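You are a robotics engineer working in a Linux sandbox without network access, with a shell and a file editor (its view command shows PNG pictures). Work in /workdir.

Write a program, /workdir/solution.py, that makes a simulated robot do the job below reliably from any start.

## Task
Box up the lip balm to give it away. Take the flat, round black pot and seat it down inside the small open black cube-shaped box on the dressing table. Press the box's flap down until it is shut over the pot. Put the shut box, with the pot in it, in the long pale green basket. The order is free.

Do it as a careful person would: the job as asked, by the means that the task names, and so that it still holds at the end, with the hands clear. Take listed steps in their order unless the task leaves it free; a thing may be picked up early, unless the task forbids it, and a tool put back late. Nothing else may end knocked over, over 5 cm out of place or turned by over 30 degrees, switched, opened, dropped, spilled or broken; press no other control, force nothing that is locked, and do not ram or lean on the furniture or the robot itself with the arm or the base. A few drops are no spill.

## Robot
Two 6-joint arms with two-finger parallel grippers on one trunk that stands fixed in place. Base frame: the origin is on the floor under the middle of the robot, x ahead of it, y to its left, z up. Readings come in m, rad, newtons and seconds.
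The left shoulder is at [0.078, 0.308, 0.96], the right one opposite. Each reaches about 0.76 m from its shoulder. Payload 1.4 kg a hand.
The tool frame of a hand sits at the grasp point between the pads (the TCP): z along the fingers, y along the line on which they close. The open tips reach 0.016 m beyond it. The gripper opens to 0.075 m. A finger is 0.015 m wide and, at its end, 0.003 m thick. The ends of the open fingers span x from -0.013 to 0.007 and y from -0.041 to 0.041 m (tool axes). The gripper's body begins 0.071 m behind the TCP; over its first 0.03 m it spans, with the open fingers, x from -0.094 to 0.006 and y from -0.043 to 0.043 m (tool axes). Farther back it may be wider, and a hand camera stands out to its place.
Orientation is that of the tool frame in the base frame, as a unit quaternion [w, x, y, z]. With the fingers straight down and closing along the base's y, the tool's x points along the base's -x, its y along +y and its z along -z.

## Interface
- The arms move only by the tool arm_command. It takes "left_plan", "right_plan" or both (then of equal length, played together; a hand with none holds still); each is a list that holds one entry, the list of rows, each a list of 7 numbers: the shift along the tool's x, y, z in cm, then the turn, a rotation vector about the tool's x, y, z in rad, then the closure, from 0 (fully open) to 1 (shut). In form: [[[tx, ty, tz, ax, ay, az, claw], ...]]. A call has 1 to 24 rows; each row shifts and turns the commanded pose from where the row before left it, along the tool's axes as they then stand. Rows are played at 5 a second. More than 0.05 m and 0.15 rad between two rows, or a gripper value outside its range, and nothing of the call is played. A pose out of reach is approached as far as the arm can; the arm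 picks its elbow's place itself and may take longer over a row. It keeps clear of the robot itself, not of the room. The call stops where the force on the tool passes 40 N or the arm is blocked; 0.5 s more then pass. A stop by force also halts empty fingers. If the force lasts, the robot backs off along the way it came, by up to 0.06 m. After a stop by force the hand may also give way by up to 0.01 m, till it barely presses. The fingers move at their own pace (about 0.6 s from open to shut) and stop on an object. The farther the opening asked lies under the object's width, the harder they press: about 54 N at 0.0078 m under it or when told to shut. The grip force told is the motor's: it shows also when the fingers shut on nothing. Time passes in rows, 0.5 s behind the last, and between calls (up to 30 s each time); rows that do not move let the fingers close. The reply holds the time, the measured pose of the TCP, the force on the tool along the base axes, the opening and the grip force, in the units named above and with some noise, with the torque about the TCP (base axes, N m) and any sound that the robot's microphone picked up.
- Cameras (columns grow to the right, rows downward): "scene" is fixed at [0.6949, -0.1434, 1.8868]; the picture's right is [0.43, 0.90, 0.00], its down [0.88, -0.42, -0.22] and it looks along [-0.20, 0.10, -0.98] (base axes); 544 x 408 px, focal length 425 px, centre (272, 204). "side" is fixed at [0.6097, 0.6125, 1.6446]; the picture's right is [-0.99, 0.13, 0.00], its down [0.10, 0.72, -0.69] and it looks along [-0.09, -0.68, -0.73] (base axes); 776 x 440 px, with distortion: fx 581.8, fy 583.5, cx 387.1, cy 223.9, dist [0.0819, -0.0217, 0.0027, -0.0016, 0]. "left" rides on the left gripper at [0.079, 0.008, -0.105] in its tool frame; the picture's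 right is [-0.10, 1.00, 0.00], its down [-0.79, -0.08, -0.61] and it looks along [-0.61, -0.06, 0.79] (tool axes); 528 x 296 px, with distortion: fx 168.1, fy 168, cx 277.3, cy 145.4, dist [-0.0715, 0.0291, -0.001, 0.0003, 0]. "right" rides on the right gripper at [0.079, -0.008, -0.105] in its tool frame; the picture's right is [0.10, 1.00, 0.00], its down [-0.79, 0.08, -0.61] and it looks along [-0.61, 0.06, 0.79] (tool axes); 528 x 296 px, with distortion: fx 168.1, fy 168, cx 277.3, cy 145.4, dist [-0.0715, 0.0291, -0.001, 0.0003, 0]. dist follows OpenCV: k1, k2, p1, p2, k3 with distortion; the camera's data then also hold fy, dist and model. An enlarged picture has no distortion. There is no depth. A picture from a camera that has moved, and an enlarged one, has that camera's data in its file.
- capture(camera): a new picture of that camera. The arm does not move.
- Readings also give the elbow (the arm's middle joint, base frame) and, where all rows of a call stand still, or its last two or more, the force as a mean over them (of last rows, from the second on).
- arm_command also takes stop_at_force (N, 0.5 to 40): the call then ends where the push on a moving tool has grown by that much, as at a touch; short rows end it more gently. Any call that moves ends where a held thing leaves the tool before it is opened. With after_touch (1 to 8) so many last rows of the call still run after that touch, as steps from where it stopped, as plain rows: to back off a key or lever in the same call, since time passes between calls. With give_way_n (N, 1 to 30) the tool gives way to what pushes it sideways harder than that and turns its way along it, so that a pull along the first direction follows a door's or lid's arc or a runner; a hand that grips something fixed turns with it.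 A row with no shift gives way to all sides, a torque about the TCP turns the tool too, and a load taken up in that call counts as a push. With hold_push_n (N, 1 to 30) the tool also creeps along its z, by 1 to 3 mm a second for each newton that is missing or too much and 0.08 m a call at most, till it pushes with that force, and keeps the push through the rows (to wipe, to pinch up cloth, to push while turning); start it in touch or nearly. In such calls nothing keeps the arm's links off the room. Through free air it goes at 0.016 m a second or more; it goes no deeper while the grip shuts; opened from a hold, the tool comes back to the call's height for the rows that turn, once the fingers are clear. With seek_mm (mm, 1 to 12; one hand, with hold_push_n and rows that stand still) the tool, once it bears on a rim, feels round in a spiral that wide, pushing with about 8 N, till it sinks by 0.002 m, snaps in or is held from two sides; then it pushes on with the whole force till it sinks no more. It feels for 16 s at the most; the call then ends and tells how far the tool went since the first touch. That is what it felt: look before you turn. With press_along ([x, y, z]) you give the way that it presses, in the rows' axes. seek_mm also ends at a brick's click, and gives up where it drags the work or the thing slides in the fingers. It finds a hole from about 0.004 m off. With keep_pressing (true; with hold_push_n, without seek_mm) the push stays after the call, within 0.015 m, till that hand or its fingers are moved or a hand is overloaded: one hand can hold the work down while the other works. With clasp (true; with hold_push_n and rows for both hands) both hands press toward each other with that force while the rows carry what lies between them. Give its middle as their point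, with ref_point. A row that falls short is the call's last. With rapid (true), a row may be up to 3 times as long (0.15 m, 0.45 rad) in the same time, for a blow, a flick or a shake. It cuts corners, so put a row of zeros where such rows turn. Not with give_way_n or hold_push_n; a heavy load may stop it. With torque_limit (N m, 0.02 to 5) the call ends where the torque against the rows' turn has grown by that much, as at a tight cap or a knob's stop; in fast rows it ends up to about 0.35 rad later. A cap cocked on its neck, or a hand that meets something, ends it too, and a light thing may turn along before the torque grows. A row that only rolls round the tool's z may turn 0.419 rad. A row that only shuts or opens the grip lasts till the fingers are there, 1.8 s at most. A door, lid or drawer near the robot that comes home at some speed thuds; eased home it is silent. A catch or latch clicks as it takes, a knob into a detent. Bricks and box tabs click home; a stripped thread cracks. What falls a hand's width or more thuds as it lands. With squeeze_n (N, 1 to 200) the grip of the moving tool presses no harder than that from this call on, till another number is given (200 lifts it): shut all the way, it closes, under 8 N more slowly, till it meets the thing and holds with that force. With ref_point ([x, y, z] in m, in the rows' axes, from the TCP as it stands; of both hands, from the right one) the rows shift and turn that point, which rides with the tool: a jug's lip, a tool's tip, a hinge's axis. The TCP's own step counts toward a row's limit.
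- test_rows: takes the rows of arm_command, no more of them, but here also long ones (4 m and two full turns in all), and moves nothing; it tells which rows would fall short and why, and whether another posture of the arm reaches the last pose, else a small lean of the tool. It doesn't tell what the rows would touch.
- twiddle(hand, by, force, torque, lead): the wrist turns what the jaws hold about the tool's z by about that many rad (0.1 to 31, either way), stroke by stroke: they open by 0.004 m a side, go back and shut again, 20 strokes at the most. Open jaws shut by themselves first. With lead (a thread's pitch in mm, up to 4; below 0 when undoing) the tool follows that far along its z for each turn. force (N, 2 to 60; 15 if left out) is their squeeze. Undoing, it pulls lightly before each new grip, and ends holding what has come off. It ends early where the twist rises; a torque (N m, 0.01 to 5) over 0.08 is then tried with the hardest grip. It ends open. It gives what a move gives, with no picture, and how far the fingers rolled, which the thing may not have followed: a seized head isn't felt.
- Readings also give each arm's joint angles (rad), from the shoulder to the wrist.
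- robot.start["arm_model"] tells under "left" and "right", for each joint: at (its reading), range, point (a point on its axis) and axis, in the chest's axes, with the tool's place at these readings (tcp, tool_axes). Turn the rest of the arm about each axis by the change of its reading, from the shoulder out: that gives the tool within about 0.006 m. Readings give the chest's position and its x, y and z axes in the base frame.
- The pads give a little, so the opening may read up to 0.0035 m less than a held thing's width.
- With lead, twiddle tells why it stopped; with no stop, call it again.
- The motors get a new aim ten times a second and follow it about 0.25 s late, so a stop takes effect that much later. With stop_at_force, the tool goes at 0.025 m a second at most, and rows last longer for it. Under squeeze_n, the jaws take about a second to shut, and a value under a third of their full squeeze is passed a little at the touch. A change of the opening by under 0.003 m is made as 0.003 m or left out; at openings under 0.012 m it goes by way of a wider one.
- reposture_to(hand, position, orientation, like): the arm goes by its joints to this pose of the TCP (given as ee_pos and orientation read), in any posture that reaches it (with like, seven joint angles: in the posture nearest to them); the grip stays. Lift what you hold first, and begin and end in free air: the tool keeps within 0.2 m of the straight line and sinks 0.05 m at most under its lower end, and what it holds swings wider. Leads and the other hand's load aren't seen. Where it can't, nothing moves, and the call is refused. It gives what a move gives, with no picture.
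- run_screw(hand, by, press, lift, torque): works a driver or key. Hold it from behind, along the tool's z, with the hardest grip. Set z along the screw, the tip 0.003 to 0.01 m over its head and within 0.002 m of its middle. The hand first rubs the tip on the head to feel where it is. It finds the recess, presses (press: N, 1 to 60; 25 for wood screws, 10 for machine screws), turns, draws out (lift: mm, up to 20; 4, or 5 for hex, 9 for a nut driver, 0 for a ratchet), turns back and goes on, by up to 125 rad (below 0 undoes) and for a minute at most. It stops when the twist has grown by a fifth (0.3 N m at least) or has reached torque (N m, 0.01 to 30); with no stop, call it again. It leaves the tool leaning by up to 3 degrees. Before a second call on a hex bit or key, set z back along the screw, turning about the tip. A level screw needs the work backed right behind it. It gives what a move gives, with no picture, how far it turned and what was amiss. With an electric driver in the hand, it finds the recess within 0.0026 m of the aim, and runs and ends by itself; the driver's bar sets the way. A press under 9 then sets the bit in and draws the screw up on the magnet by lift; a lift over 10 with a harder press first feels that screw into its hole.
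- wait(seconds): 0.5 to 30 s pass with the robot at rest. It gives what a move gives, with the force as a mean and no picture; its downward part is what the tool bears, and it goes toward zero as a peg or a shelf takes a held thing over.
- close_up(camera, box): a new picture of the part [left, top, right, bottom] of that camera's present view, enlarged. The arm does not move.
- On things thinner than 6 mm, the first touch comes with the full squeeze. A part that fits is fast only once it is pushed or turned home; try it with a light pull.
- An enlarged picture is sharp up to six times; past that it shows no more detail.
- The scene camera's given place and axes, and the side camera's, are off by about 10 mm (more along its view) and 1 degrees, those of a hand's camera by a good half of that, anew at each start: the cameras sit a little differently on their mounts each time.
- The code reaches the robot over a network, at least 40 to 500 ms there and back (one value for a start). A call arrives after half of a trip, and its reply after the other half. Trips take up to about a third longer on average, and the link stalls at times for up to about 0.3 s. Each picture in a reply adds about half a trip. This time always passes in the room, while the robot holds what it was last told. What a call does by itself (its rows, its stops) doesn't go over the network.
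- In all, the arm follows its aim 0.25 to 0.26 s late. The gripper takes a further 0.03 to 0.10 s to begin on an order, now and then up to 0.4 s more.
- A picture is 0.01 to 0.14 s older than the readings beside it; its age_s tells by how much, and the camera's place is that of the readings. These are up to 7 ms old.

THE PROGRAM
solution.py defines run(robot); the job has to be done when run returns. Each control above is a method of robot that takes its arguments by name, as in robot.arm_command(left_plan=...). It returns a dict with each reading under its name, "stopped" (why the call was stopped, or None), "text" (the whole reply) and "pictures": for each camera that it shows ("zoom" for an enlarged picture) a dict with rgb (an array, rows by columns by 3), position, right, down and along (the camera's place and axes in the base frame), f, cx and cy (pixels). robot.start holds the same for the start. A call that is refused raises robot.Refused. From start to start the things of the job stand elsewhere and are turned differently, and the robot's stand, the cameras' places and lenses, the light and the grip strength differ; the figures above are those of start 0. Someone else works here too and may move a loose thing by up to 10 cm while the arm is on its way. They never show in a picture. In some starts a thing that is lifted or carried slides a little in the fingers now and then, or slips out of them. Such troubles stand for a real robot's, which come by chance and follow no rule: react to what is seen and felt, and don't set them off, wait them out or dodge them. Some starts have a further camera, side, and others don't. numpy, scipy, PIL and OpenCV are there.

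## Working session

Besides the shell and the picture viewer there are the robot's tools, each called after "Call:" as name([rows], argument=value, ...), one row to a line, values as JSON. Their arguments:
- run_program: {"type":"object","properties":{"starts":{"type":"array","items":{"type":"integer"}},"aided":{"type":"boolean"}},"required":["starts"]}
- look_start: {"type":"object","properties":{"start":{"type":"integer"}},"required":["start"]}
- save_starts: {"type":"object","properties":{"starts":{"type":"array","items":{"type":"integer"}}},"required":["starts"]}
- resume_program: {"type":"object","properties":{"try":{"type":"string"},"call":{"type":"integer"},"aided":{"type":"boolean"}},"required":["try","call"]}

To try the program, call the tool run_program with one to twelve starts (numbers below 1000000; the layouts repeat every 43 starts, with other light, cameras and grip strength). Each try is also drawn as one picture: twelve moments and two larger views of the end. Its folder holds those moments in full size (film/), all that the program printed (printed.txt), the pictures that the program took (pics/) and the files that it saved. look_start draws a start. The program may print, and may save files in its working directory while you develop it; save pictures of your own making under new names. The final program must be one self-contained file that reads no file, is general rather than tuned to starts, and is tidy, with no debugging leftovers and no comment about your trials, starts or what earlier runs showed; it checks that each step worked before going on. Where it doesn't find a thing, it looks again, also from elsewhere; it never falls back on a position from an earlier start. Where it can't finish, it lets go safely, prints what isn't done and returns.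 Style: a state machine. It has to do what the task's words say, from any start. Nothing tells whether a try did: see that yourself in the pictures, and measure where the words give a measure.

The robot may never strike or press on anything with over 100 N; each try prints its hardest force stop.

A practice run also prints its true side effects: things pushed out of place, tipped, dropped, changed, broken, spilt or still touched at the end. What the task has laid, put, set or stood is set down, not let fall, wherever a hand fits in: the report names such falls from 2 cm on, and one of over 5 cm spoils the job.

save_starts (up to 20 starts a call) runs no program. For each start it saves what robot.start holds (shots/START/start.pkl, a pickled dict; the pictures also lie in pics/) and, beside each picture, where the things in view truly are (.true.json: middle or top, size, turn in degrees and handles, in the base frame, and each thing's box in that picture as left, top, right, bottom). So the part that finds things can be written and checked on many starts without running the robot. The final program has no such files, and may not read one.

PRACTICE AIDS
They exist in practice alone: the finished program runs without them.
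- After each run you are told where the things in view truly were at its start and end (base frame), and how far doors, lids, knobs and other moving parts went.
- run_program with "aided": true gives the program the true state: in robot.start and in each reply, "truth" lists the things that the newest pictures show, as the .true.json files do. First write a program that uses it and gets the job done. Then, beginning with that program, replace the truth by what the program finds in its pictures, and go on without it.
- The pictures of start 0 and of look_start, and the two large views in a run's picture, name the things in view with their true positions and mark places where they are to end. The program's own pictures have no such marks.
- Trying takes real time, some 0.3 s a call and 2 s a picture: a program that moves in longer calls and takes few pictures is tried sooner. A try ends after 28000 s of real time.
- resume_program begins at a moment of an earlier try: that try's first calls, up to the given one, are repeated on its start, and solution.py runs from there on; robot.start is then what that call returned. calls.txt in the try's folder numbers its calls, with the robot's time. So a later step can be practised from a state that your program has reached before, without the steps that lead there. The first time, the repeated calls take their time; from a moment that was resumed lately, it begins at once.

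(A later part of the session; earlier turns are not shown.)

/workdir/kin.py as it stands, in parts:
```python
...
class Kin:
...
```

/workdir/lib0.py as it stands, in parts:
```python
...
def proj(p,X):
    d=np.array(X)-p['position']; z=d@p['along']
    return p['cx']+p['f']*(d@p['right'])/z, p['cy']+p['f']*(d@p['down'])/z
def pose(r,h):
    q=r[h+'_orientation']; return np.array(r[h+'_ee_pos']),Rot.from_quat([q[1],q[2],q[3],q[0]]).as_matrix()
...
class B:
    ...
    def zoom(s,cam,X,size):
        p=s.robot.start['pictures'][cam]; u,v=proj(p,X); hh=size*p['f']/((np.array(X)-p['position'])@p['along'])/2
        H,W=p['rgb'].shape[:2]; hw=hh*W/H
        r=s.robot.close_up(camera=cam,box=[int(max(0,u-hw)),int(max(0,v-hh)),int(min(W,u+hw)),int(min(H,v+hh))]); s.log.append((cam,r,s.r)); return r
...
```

View /workdir/v/a.png

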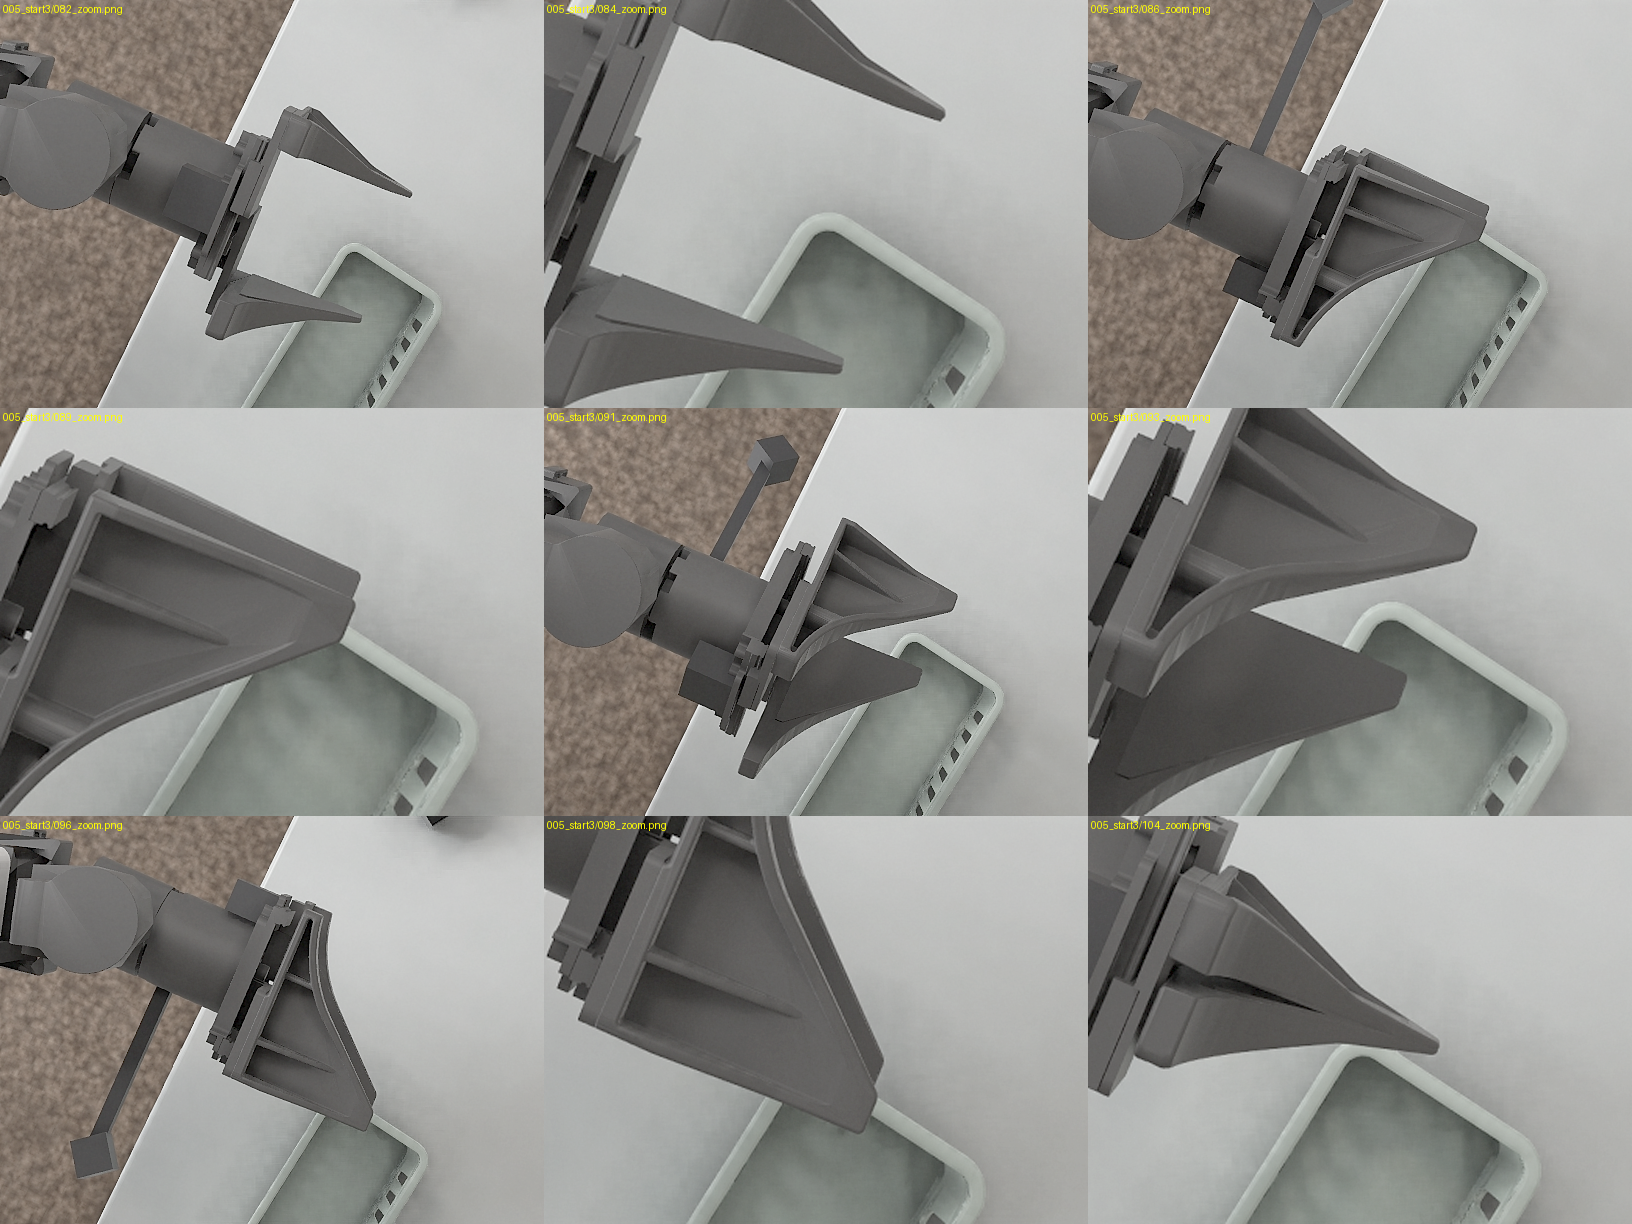

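View /workdir/v/b.png

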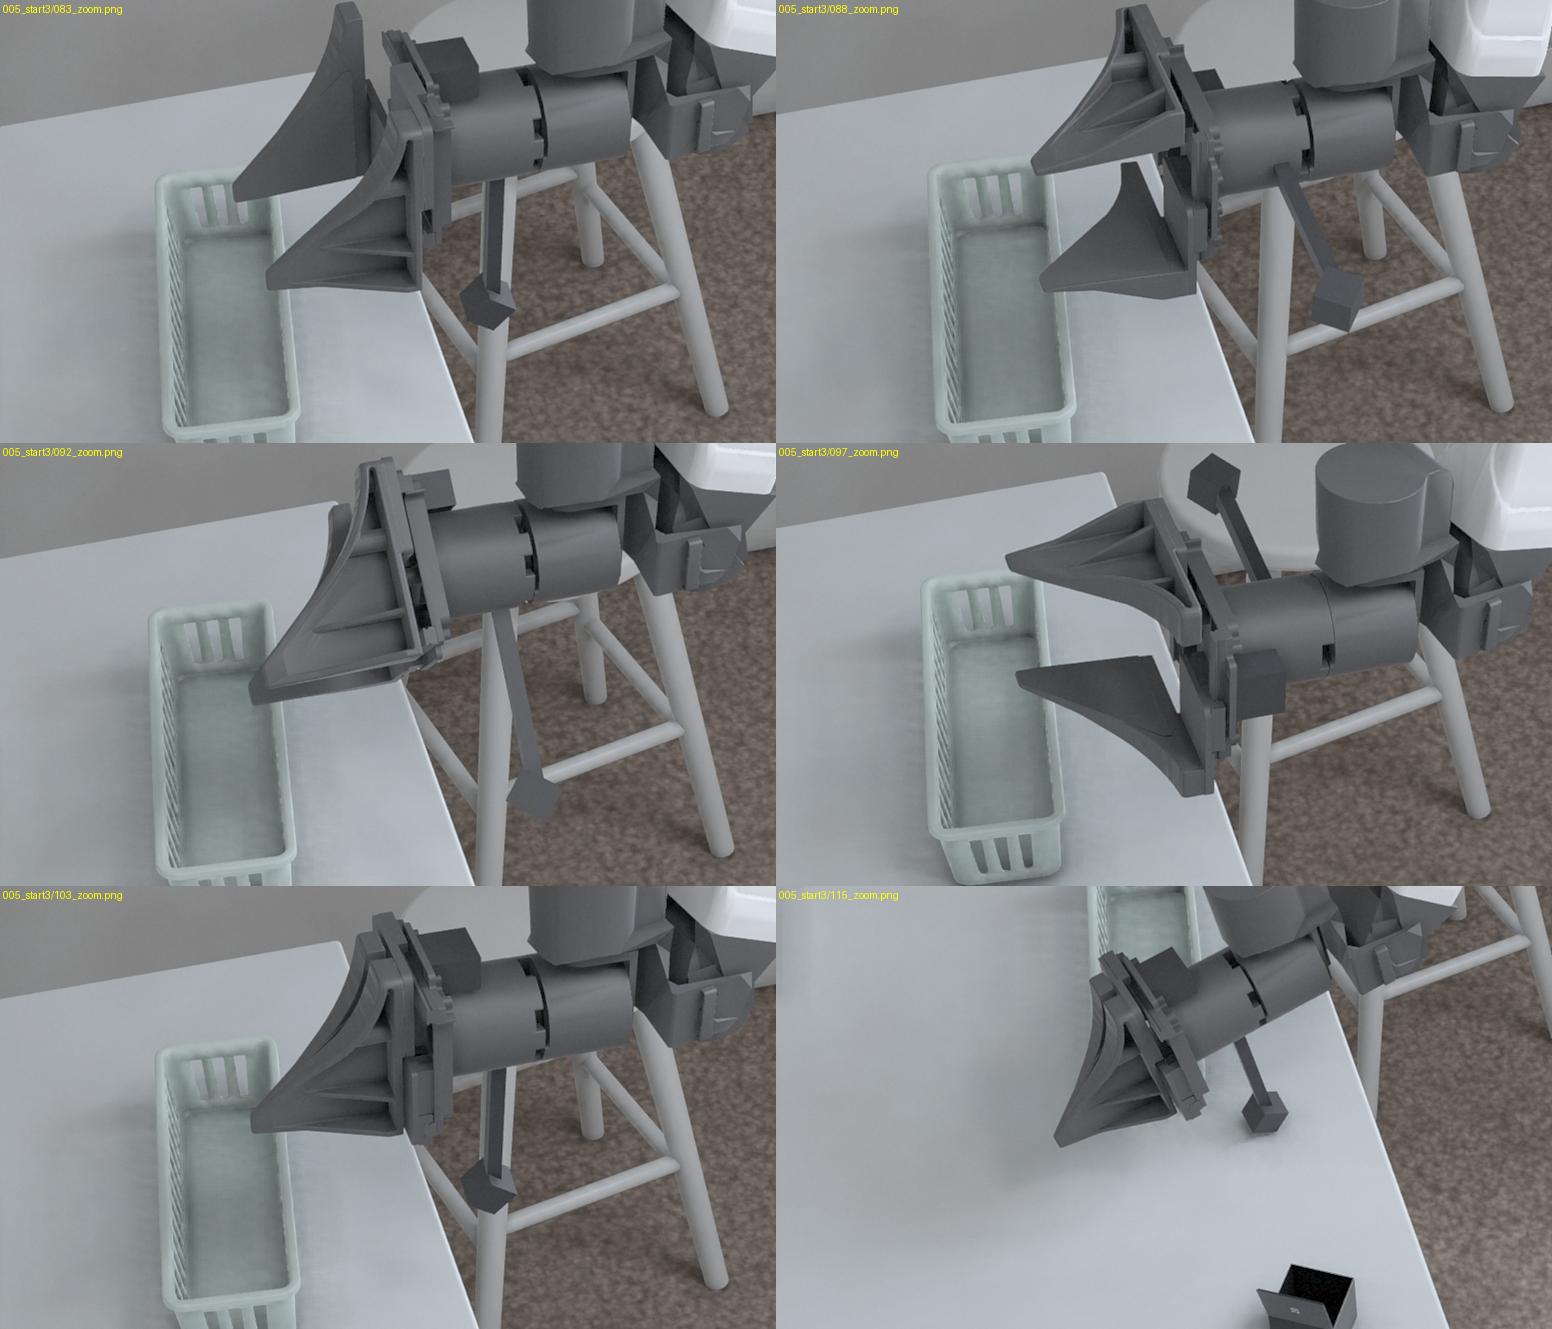

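```bash
cd /workdir; cat > rect.py <<'E'
import pickle, cv2, numpy as np
from lib0 import *
st,log=pickle.load(open('runs/005_start3/log.pkl','rb'))
def rect(k,o,a,b,ar,br,sc=4000):
    cam,r,s=log[k]; p=r['pictures']['zoom']; P,R=pose(s,'right')
    A,Bb=np.meshgrid(np.arange(ar[0],ar[1],1/sc),np.arange(br[0],br[1],1/sc))
    X=P+(np.array(o)+A[...,None]*np.array(a)+Bb[...,None]*np.array(b))@R.T
    u,v=proj(p,X)
    im=cv2.remap(p['rgb'],u.astype('f'),v.astype('f'),cv2.INTER_CUBIC); im=(255*(im/255)**.6).astype('u1')
    for t in np.arange(np.ceil(ar[0]*100),ar[1]*100):
        x=int((t/100-ar[0])*sc); cv2.line(im,(x,0),(x,9999),(255,255,0) if t==0 else (0,160,255),1); cv2.putText(im,str(int(t)),(x+2,12),0,.4,(255,0,0))
    for t in np.arange(np.ceil(br[0]*100),br[1]*100):
        y=int((t/100-br[0])*sc); cv2.line(im,(0,y),(9999,y),(255,255,0) if t==0 else (0,160,255),1); cv2.putText(im,str(int(t)),(2,y-2),0,.4,(255,0,0))
    print(k,R.T@(p['position']-P)/np.linalg.norm(p['position']-P))
    return im
a=rect(9,[0,-.04,0],[0,0,1],[1,0,0],(-.16,.035),(-.12,.11))
b=rect(0,[0,0,0],[0,0,1],[0,1,0],(-.16,.035),(-.115,.115))
cv2.imwrite('v/a.png',np.hstack([a,b])[...,::-1])
E
ls runs/005_start3; python3 rect.py
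```

```text
calls.txt
film
film.png
log.pkl
pics
printed.txt
solution.py
9 [-0.1129 -0.99   -0.0841]
0 [-0.9878  0.1238 -0.0941]
```

View /workdir/v/a.png

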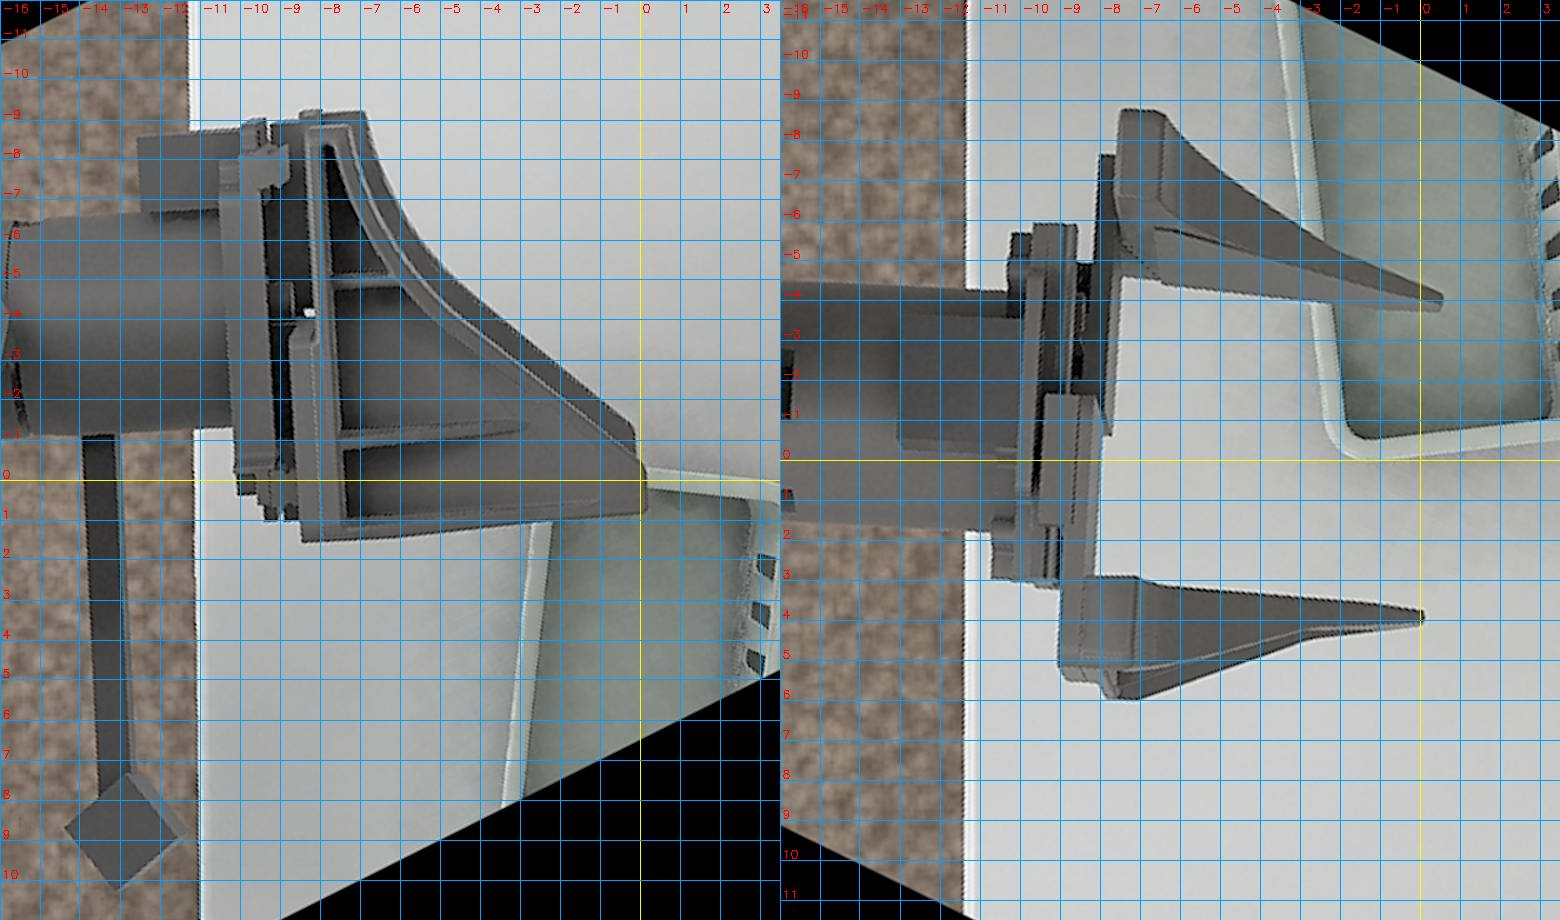

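```bash
mkdir -p /workdir/src; cd /workdir; cat > lib1.py <<'E'
import numpy as np, time, os, pickle, cv2
from scipy.spatial.transform import Rotation as Rot
np.set_printoptions(precision=4,suppress=True,linewidth=200)
def rz(a):
    c,s=np.cos(a),np.sin(a); return np.array([[c,-s,0],[s,c,0],[0,0,1.]])
def ry(a):
    c,s=np.cos(a),np.sin(a); return np.array([[c,0,s],[0,1.,0],[-s,0,c]])
def rx(a):
    c,s=np.cos(a),np.sin(a); return np.array([[1.,0,0],[0,c,-s],[0,s,c]])
DOWN=np.diag([-1.,1,-1])
def toolR(yaw,pitch,roll=0):
    yaw,pitch,roll=np.radians([yaw,pitch,roll]); return rz(yaw)@ry(-pitch)@DOWN@rz(roll)
BASE={'left':np.array([.06,.3,.96]),'right':np.array([.06,-.3,.96])}
SG={'left':-1,'right':1}
LO=np.array([-2.58,-1.535,.035,-1.535,.035,-2.059]);HI=np.array([3.01,2.059,3.054,1.535,3.106,2.059])
def fk(h,q):
    s=SG[h]; R=rz(s*q[0]); p=BASE[h]+R@[.02,0,0]
    R=R@ry(q[1]); p=p+R@[0,0,.264]
    R=R@ry(q[2]-np.pi/2); p=p+R@[.245,0,.06]
    R=R@ry(q[3]-np.pi/2); p=p+R@[0,0,-.074]
    R=R@rx(-s*(q[4]-np.pi/2))@rz(-s*q[5])@DOWN
    return p+R@[.044,0,.1663],R
def ik(h,p,R):
    s=SG[h]; w=p-R@[.044,0,.1663]-BASE[h]
    az=np.arctan2(w[1],w[0]); M=rz(-az)@R@DOWN   # = ry(phi) rx(b) rz(c)
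    b=np.arcsin(-M[1,2]); phi=np.arctan2(M[0,2],M[2,2]); c=np.arctan2(M[1,0],M[1,1])
    r=np.hypot(w[0],w[1])-.02+.074*np.sin(phi); z=w[2]+.074*np.cos(phi)
    l1,l2=.264,np.hypot(.245,.06); d=np.hypot(r,z)
    k=(d*d-l1*l1-l2*l2)/(2*l1*l2)
    if abs(k)>1: return None
    e=np.arccos(k); q2=np.arctan2(r,z)-np.arctan2(l2*np.sin(e),l1+l2*np.cos(e))
    q3=e+np.arctan2(.06,.245)
    return np.array([s*az,q2,q3,phi+np.pi-q2-q3,np.pi/2-s*b,-s*c])
def proj(p,X):
    d=np.array(X)-p['position']; z=d@p['along']
    return p['cx']+p['f']*(d@p['right'])/z, p['cy']+p['f']*(d@p['down'])/z
def pose(r,h):
    q=r[h+'_orientation']; return np.array(r[h+'_ee_pos']),Rot.from_quat([q[1],q[2],q[3],q[0]]).as_matrix()
def joints(r,h): return np.array(r[h+'_joint angles'])[[0,1,3,4,5,6]]
CAM={'left':np.array([.079,.008,-.105]),'right':np.array([.079,-.008,-.105])}
class B:
    def __init__(s,robot):
        s.robot=robot; s.r=robot.start; s.claw={'left':0,'right':0}; s.log=[]; s.jl=[]
        s.c={h:pose(s.r,h) for h in BASE}
        s.mount={}
        for h in BASE:
            P=s.r['pictures'][h]; p,R=pose(s.r,h); s.mount[h]=(R.T@(P['position']-p),R.T@np.array([P['right'],P['down'],P['along']]).T)
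    def path(s,h,poses,**k):
        rows=[];p0,R0=s.c[h]
        for p,R in poses:
            rows.append([*map(float,R0.T@(p-p0)*100),*map(float,Rot.from_matrix(R0.T@R).as_rotvec()),s.claw[h]]); p0,R0=p,R
        for i in range(0,len(rows),24):
            s.r=s.robot.arm_command(**{h+'_plan':[rows[i:i+24]]},**k)
            s.c[h]=poses[min(i+23,len(poses)-1)]
            ex=[l for l in s.r['text'].split('\n') if not l.startswith(('t:','left_','right_','chest')) and 'joints allow' not in l]
            if ex: print('   !',ex)
            if s.r['stopped']: s.c[h]=pose(s.r,h); break
        s.jl.append((h,ik(h,*s.c[h]),joints(s.r,h),pose(s.r,h),s.c[h],s.r[h+'_contact_force']))
    def goq(s,h,q,step=.03,**k):
        q0=ik(h,*s.c[h]); p1,R1=fk(h,q); n=int(max(1,np.ceil(np.abs(q-q0).sum()/.13),np.ceil(1.3*np.linalg.norm(p1-s.c[h][0])/step)))
        s.path(h,[fk(h,q0+(q-q0)*(i+1)/n) for i in range(n)],**k)
    def go(s,h,p,R,step=.03,**k):
        q=ik(h,np.array(p,float),R); assert q is not None and (q>LO).all() and (q<HI).all(),(p,q)
        s.goq(h,q,step,**k)
    def line(s,h,p,R=None,step=.02,**k):
        p0,R0=s.c[h]; R=R0 if R is None else R; p=np.array(p,float); rv=Rot.from_matrix(R0.T@R).as_rotvec()
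        n=int(max(1,np.ceil(np.linalg.norm(p-p0)/step),np.ceil(np.linalg.norm(rv)/.12)))
        s.path(h,[(p0+(p-p0)*(i+1)/n,R0@Rot.from_rotvec(rv*(i+1)/n).as_matrix()) for i in range(n)],**k)
    def settle(s,h,p,R,tol=.0015,n=8):
        for i in range(n):
            p1,R1=pose(s.r,h); e=p-p1
            if np.linalg.norm(e)<tol: break
            s.line(h,s.c[h][0]+e*(1 if i else .8))
        print('settle',i,(pose(s.r,h)[0]-p)*1000)
    def grip(s,h,c,n=4,**k):
        s.claw[h]=c; s.path(h,[s.c[h]]*n,**k); print('grip',h,c,'w',s.r[h+'_grip_width'],'f',s.r[h+'_finger_force'])
    def zoom(s,cam,X,size,tag=''):
        p=dict(s.robot.start['pictures'][cam])
        if cam in BASE:
            t,R=pose(s.r,cam); p['position']=t+R@s.mount[cam][0]; p['right'],p['down'],p['along']=(R@s.mount[cam][1]).T
        u,v=proj(p,X); hh=size*p['f']/((np.array(X)-p['position'])@p['along'])/2
        H,W=p['rgb'].shape[:2]; hh=min(hh,H/2); hw=hh*W/H; u=np.clip(u,hw,W-hw); v=np.clip(v,hh,H-hh)
        r=s.robot.close_up(camera=cam,box=[int(u-hw),int(v-hh),int(u+hw),int(v+hh)]); s.log.append((cam,tag,r,s.r)); return r
    def cap(s,cam,tag=''):
        r=s.robot.capture(camera=cam); s.log.append((cam,tag,r,s.r)); return r
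    def cu(s,cam,box,tag=''):
        r=s.robot.close_up(camera=cam,box=box); s.log.append((cam,tag,r,s.r)); return r
    def save(s): pickle.dump((s.robot.start,s.log,s.jl),open('log.pkl','wb'))
def truth(r): return {t['name']:t for t in r['truth']}
def ok(h,p,R):
    q=ik(h,np.array(p,float),R); return q is not None and (q>LO+.05).all() and (q<HI-.05).all() and q[2]>.5
E
python3 - <<'E'
import pickle,numpy as np
from lib1 import *
import kin
d=pickle.load(open('shots/0/start.pkl','rb'))
rng=np.random.default_rng(0)
for h in BASE:
    K=kin.Kin(d,h)
    for i in range(4):
        q=np.array([0,.8,1.2,.2,1.57,0])+rng.uniform(-.6,.6,6)
        p,R=K.fk(q); p2,R2=fk(h,q); print((p-p2)*1000,np.abs(R-R2).max().round(4),np.abs(ik(h,p2,R2)-q).max().round(6))
E
cat lib1.py > solution.py; cat >> solution.py <<'E'
def run(robot):
    b=B(robot); T=truth(robot.start); rng=np.random.default_rng(1)
    box=np.array(T['lip balm box']['centre']); pot=np.array(T['lip balm pot']['centre']); g=T['give away basket']; gb=np.array(g.get('top',g.get('centre')))
    for c in('scene','side'):
        b.zoom(c,box+[0,0,.015],.14,'box'); b.zoom(c,pot,.14,'pot')
    b.zoom('scene',gb,.3,'bask')
    for h in('left','right'):
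        home=ik(h,*b.c[h])
        b.cu(h,[180,80,380,192],'fing')
        for name,X,n in((('pot',pot,3),('box',box,8)) if h=='left' else (('box',box,8),('bask',gb,3))):
            az=np.degrees(np.arctan2(*(X-BASE[h])[1::-1])); k=0
            while k<n:
                yaw=az+rng.uniform(-45,45); pit=rng.uniform(20,55); R=toolR(yaw,pit,rng.uniform(-10,10))
                p=X+rz(np.radians(yaw))@[rng.uniform(-.08,0),0,0]; p[2]=rng.uniform(.865,.9)
                if not ok(h,p,R) or (p+R@[.085,0,-.117])[2]<.865: continue
                if k==0 and name!='bask' and (name,h)!=('box','left'): b.go(h,p+[-.06,0,.06],toolR(yaw,50))
                b.go(h,p,R); k+=1
                b.zoom(h,X+[0,0,.015],.3 if name=='bask' else .13,name)
                if k==1: b.cap(h,name+'full')
        for i in range(25):
            q=ik(h,*b.c[h]); 
            if i==0: q0=q.copy()
            b.goq(h,q0+rng.uniform(-1,1,6)*[.02,.025,.03,.05,.05,.05])
        b.grip(h,1); b.cu(h,[180,80,380,192],'fing'); b.grip(h,.5); b.cu(h,[180,80,380,192],'fing'); b.grip(h,0)
        b.line(h,b.c[h][0]+[-.03,0,.05]); b.goq(h,home)
    b.save()
E
```

```text
[-0.0438  0.0486 -0.0577] 0.0001 0.0
[-0.07    0.0765 -0.0138] 0.0001 0.0
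[-0.114   0.0716 -0.0156] 0.0002 0.0
[-0.0661  0.0771 -0.0609] 0.0002 0.0
[-0.1552  0.0119 -0.0085] 0.0001 0.0
[-0.0889 -0.0053  0.0121] 0.0001 0.0
[-0.1181 -0.0037 -0.0238] 0.0001 0.0
[-0.1215  0.0419 -0.0178] 0.0002 0.0
```

Call:
run_program(starts=[4,13], aided=true)

```text
start 4: the program ran to its end; ended at 191 s after 123 calls; force stops 0; side effects: none; picture: runs/006_start4/film.png
truly, at the start (base frame, m): lip balm pot middle [0.63, 0.25, 0.764], turned -90.0 degrees; lip balm box middle [0.557, 0.004, 0.77], turned -114.0 degrees; lip balm box flap middle [0.581, -0.007, 0.813], turned to 105.0 degrees (shut 0.0, open 170.0); give away basket top [0.714, -0.15, 0.752], turned 131.0 degrees; give away basket middle [0.714, -0.15, 0.778], turned 131.0 degrees
truly, at the end (base frame, m): lip balm pot middle [0.63, 0.25, 0.764], turned -90.0 degrees; lip balm box middle [0.62, 0.024, 0.77], turned -137.0 degrees; lip balm box flap middle [0.638, 0.005, 0.813], turned to 105.0 degrees (shut 0.0, open 170.0); give away basket top [0.714, -0.15, 0.752], turned 131.0 degrees; give away basket middle [0.714, -0.15, 0.778], turned 131.0 degrees
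truly, parts that move: lip balm box flap turns from 0 (shut) to 170 (open) degrees: 105 at the start, 105 to 105 on the way, 105 at the end; lipstick carton flap turns from 0 (shut) to 170 (open) degrees: -0 at the start, -0 to -0 on the way, -0 at the end; lipstick bullet slides from 0 (shut) to 16 (open) mm: -0 at the start, -0 to -0 on the way, -0 at the end; lipstick twist barrel turns from 0 (shut) to 360 (open) degrees: -0 at the start, -0 to -0 on the way, -0 at the end; lipstick carton flap turns from 0 (shut) to 170 (open) degrees: -0 at the start, -0 to -0 on the way, -0 at the end; lipstick twist barrel turns from 0 (shut) to 360 (open) degrees: -0 at the start, -0 to -0 on the way, -0 at the end; lipstick carton flap turns from 0 (shut) to 170 (open) degrees: -0 at the start, -0 to -0 on the way, -0 at the end; lipstick twist barrel turns from 0 (shut) to 360 (open) degrees: -0 at the start, -0 to -0 on the way, -0 at the end
grip left 1 w 0.0 f 38.0
grip left 0.5 w 0.038 f 0.1
grip left 0 w 0.0749 f 0.0
grip right 1 w 0.0 f 45.6
grip right 0.5 w 0.038 f 0.0
grip right 0 w 0.0749 f 0.2

start 13: the program ran to its end; ended at 212 s after 123 calls; force stops 0; side effects: none; picture: runs/006_start13/film.png
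truly, at the start (base frame, m): lip balm pot middle [0.63, 0.2, 0.764], turned -90.0 degrees; lip balm box middle [0.554, 0.003, 0.77], turned -51.0 degrees; lip balm box flap middle [0.574, 0.02, 0.813], turned to 105.0 degrees (shut 0.0, open 170.0); give away basket top [0.573, -0.212, 0.752], turned 94.0 degrees; give away basket middle [0.573, -0.212, 0.778], turned 94.0 degrees; slim liquid lipstick wand cap middle [0.26, 0.794, 0.652], turned -9.0 degrees; slim liquid lipstick wand cap middle [0.242, 0.796, 0.651], turned 17.0 degrees
truly, at the end (base frame, m): lip balm pot middle [0.63, 0.2, 0.764], turned -90.0 degrees; lip balm box middle [0.587, -0.049, 0.77], turned -21.0 degrees; lip balm box flap middle [0.597, -0.024, 0.813], turned to 105.0 degrees (shut 0.0, open 170.0); give away basket top [0.573, -0.212, 0.752], turned 94.0 degrees; give away basket middle [0.573, -0.212, 0.778], turned 94.0 degrees
truly, parts that move: lip balm box flap turns from 0 (shut) to 170 (open) degrees: 105 at the start, 105 to 105 on the way, 105 at the end; lipstick carton flap turns from 0 (shut) to 170 (open) degrees: -0 at the start, -0 to -0 on the way, -0 at the end; lipstick twist barrel turns from 0 (shut) to 360 (open) degrees: -0 at the start, -0 to -0 on the way, -0 at the end; lipstick carton flap turns from 0 (shut) to 170 (open) degrees: -0 at the start, -0 to -0 on the way, -0 at the end; lipstick carton flap turns from 0 (shut) to 170 (open) degrees: -0 at the start, -0 to -0 on the way, -0 at the end; right unit top drawer slides from 0 (shut) to 400 (open) mm: 0 at the start, 0 to 0 on the way, 0 at the end; parcel scale tare button slides from 0 (shut) to 2 (open) mm: -0 at the start, -0 to -0 on the way, -0 at the end
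grip left 1 w 0.0 f 43.9
grip left 0.5 w 0.0379 f 0.0
grip left 0 w 0.0749 f 0.1
grip right 1 w 0.0 f 40.9
grip right 0.5 w 0.0379 f 0.0
grip right 0 w 0.0749 f 0.0
```

```bash
cd /workdir; python3 - <<'E'
import pickle,numpy as np
from lib1 import *
from PIL import Image
for run in('006_start4','006_start13'):
    st,log,jl=pickle.load(open(f'runs/{run}/log.pkl','rb'))
    last=None
    for k,(cam,tag,r,s) in enumerate(log):
        T=truth(r); c=T.get('lip balm box',{}).get('centre')
        if c!=last: print(run,k,cam,tag,c,s['t'],s['left_ee_pos'],s['right_ee_pos']); last=c
    ims=[list(r['pictures'].values())[0]['rgb'] for cam,tag,r,s in log if cam in BASE]
    M=Image.new('RGB',(528*4,296*((len(ims)+3)//4)))
    for i,im in enumerate(ims): M.paste(Image.fromarray(im),(528*(i%4),296*(i//4)))
    M.resize((M.width*3//4,M.height*3//4)).save(f'v/{run}.png')
E
```

```text
006_start4 0 scene box [0.557, 0.004, 0.77] 0.0 [0.2567, 0.4721, 0.9782] [0.3196, -0.1, 0.9824]
006_start4 26 right box [0.62, 0.024, 0.77] 117.2 [0.2594, 0.4748, 0.9759] [0.5065, -0.055, 0.8688]
006_start13 0 scene box [0.554, 0.003, 0.77] 0.0 [0.26, 0.4666, 0.9799] [0.3038, -0.1354, 0.9819]
006_start13 16 left box [0.587, -0.049, 0.77] 52.2 [0.4972, 0.0233, 0.8893] [0.3038, -0.1354, 0.9819]
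```

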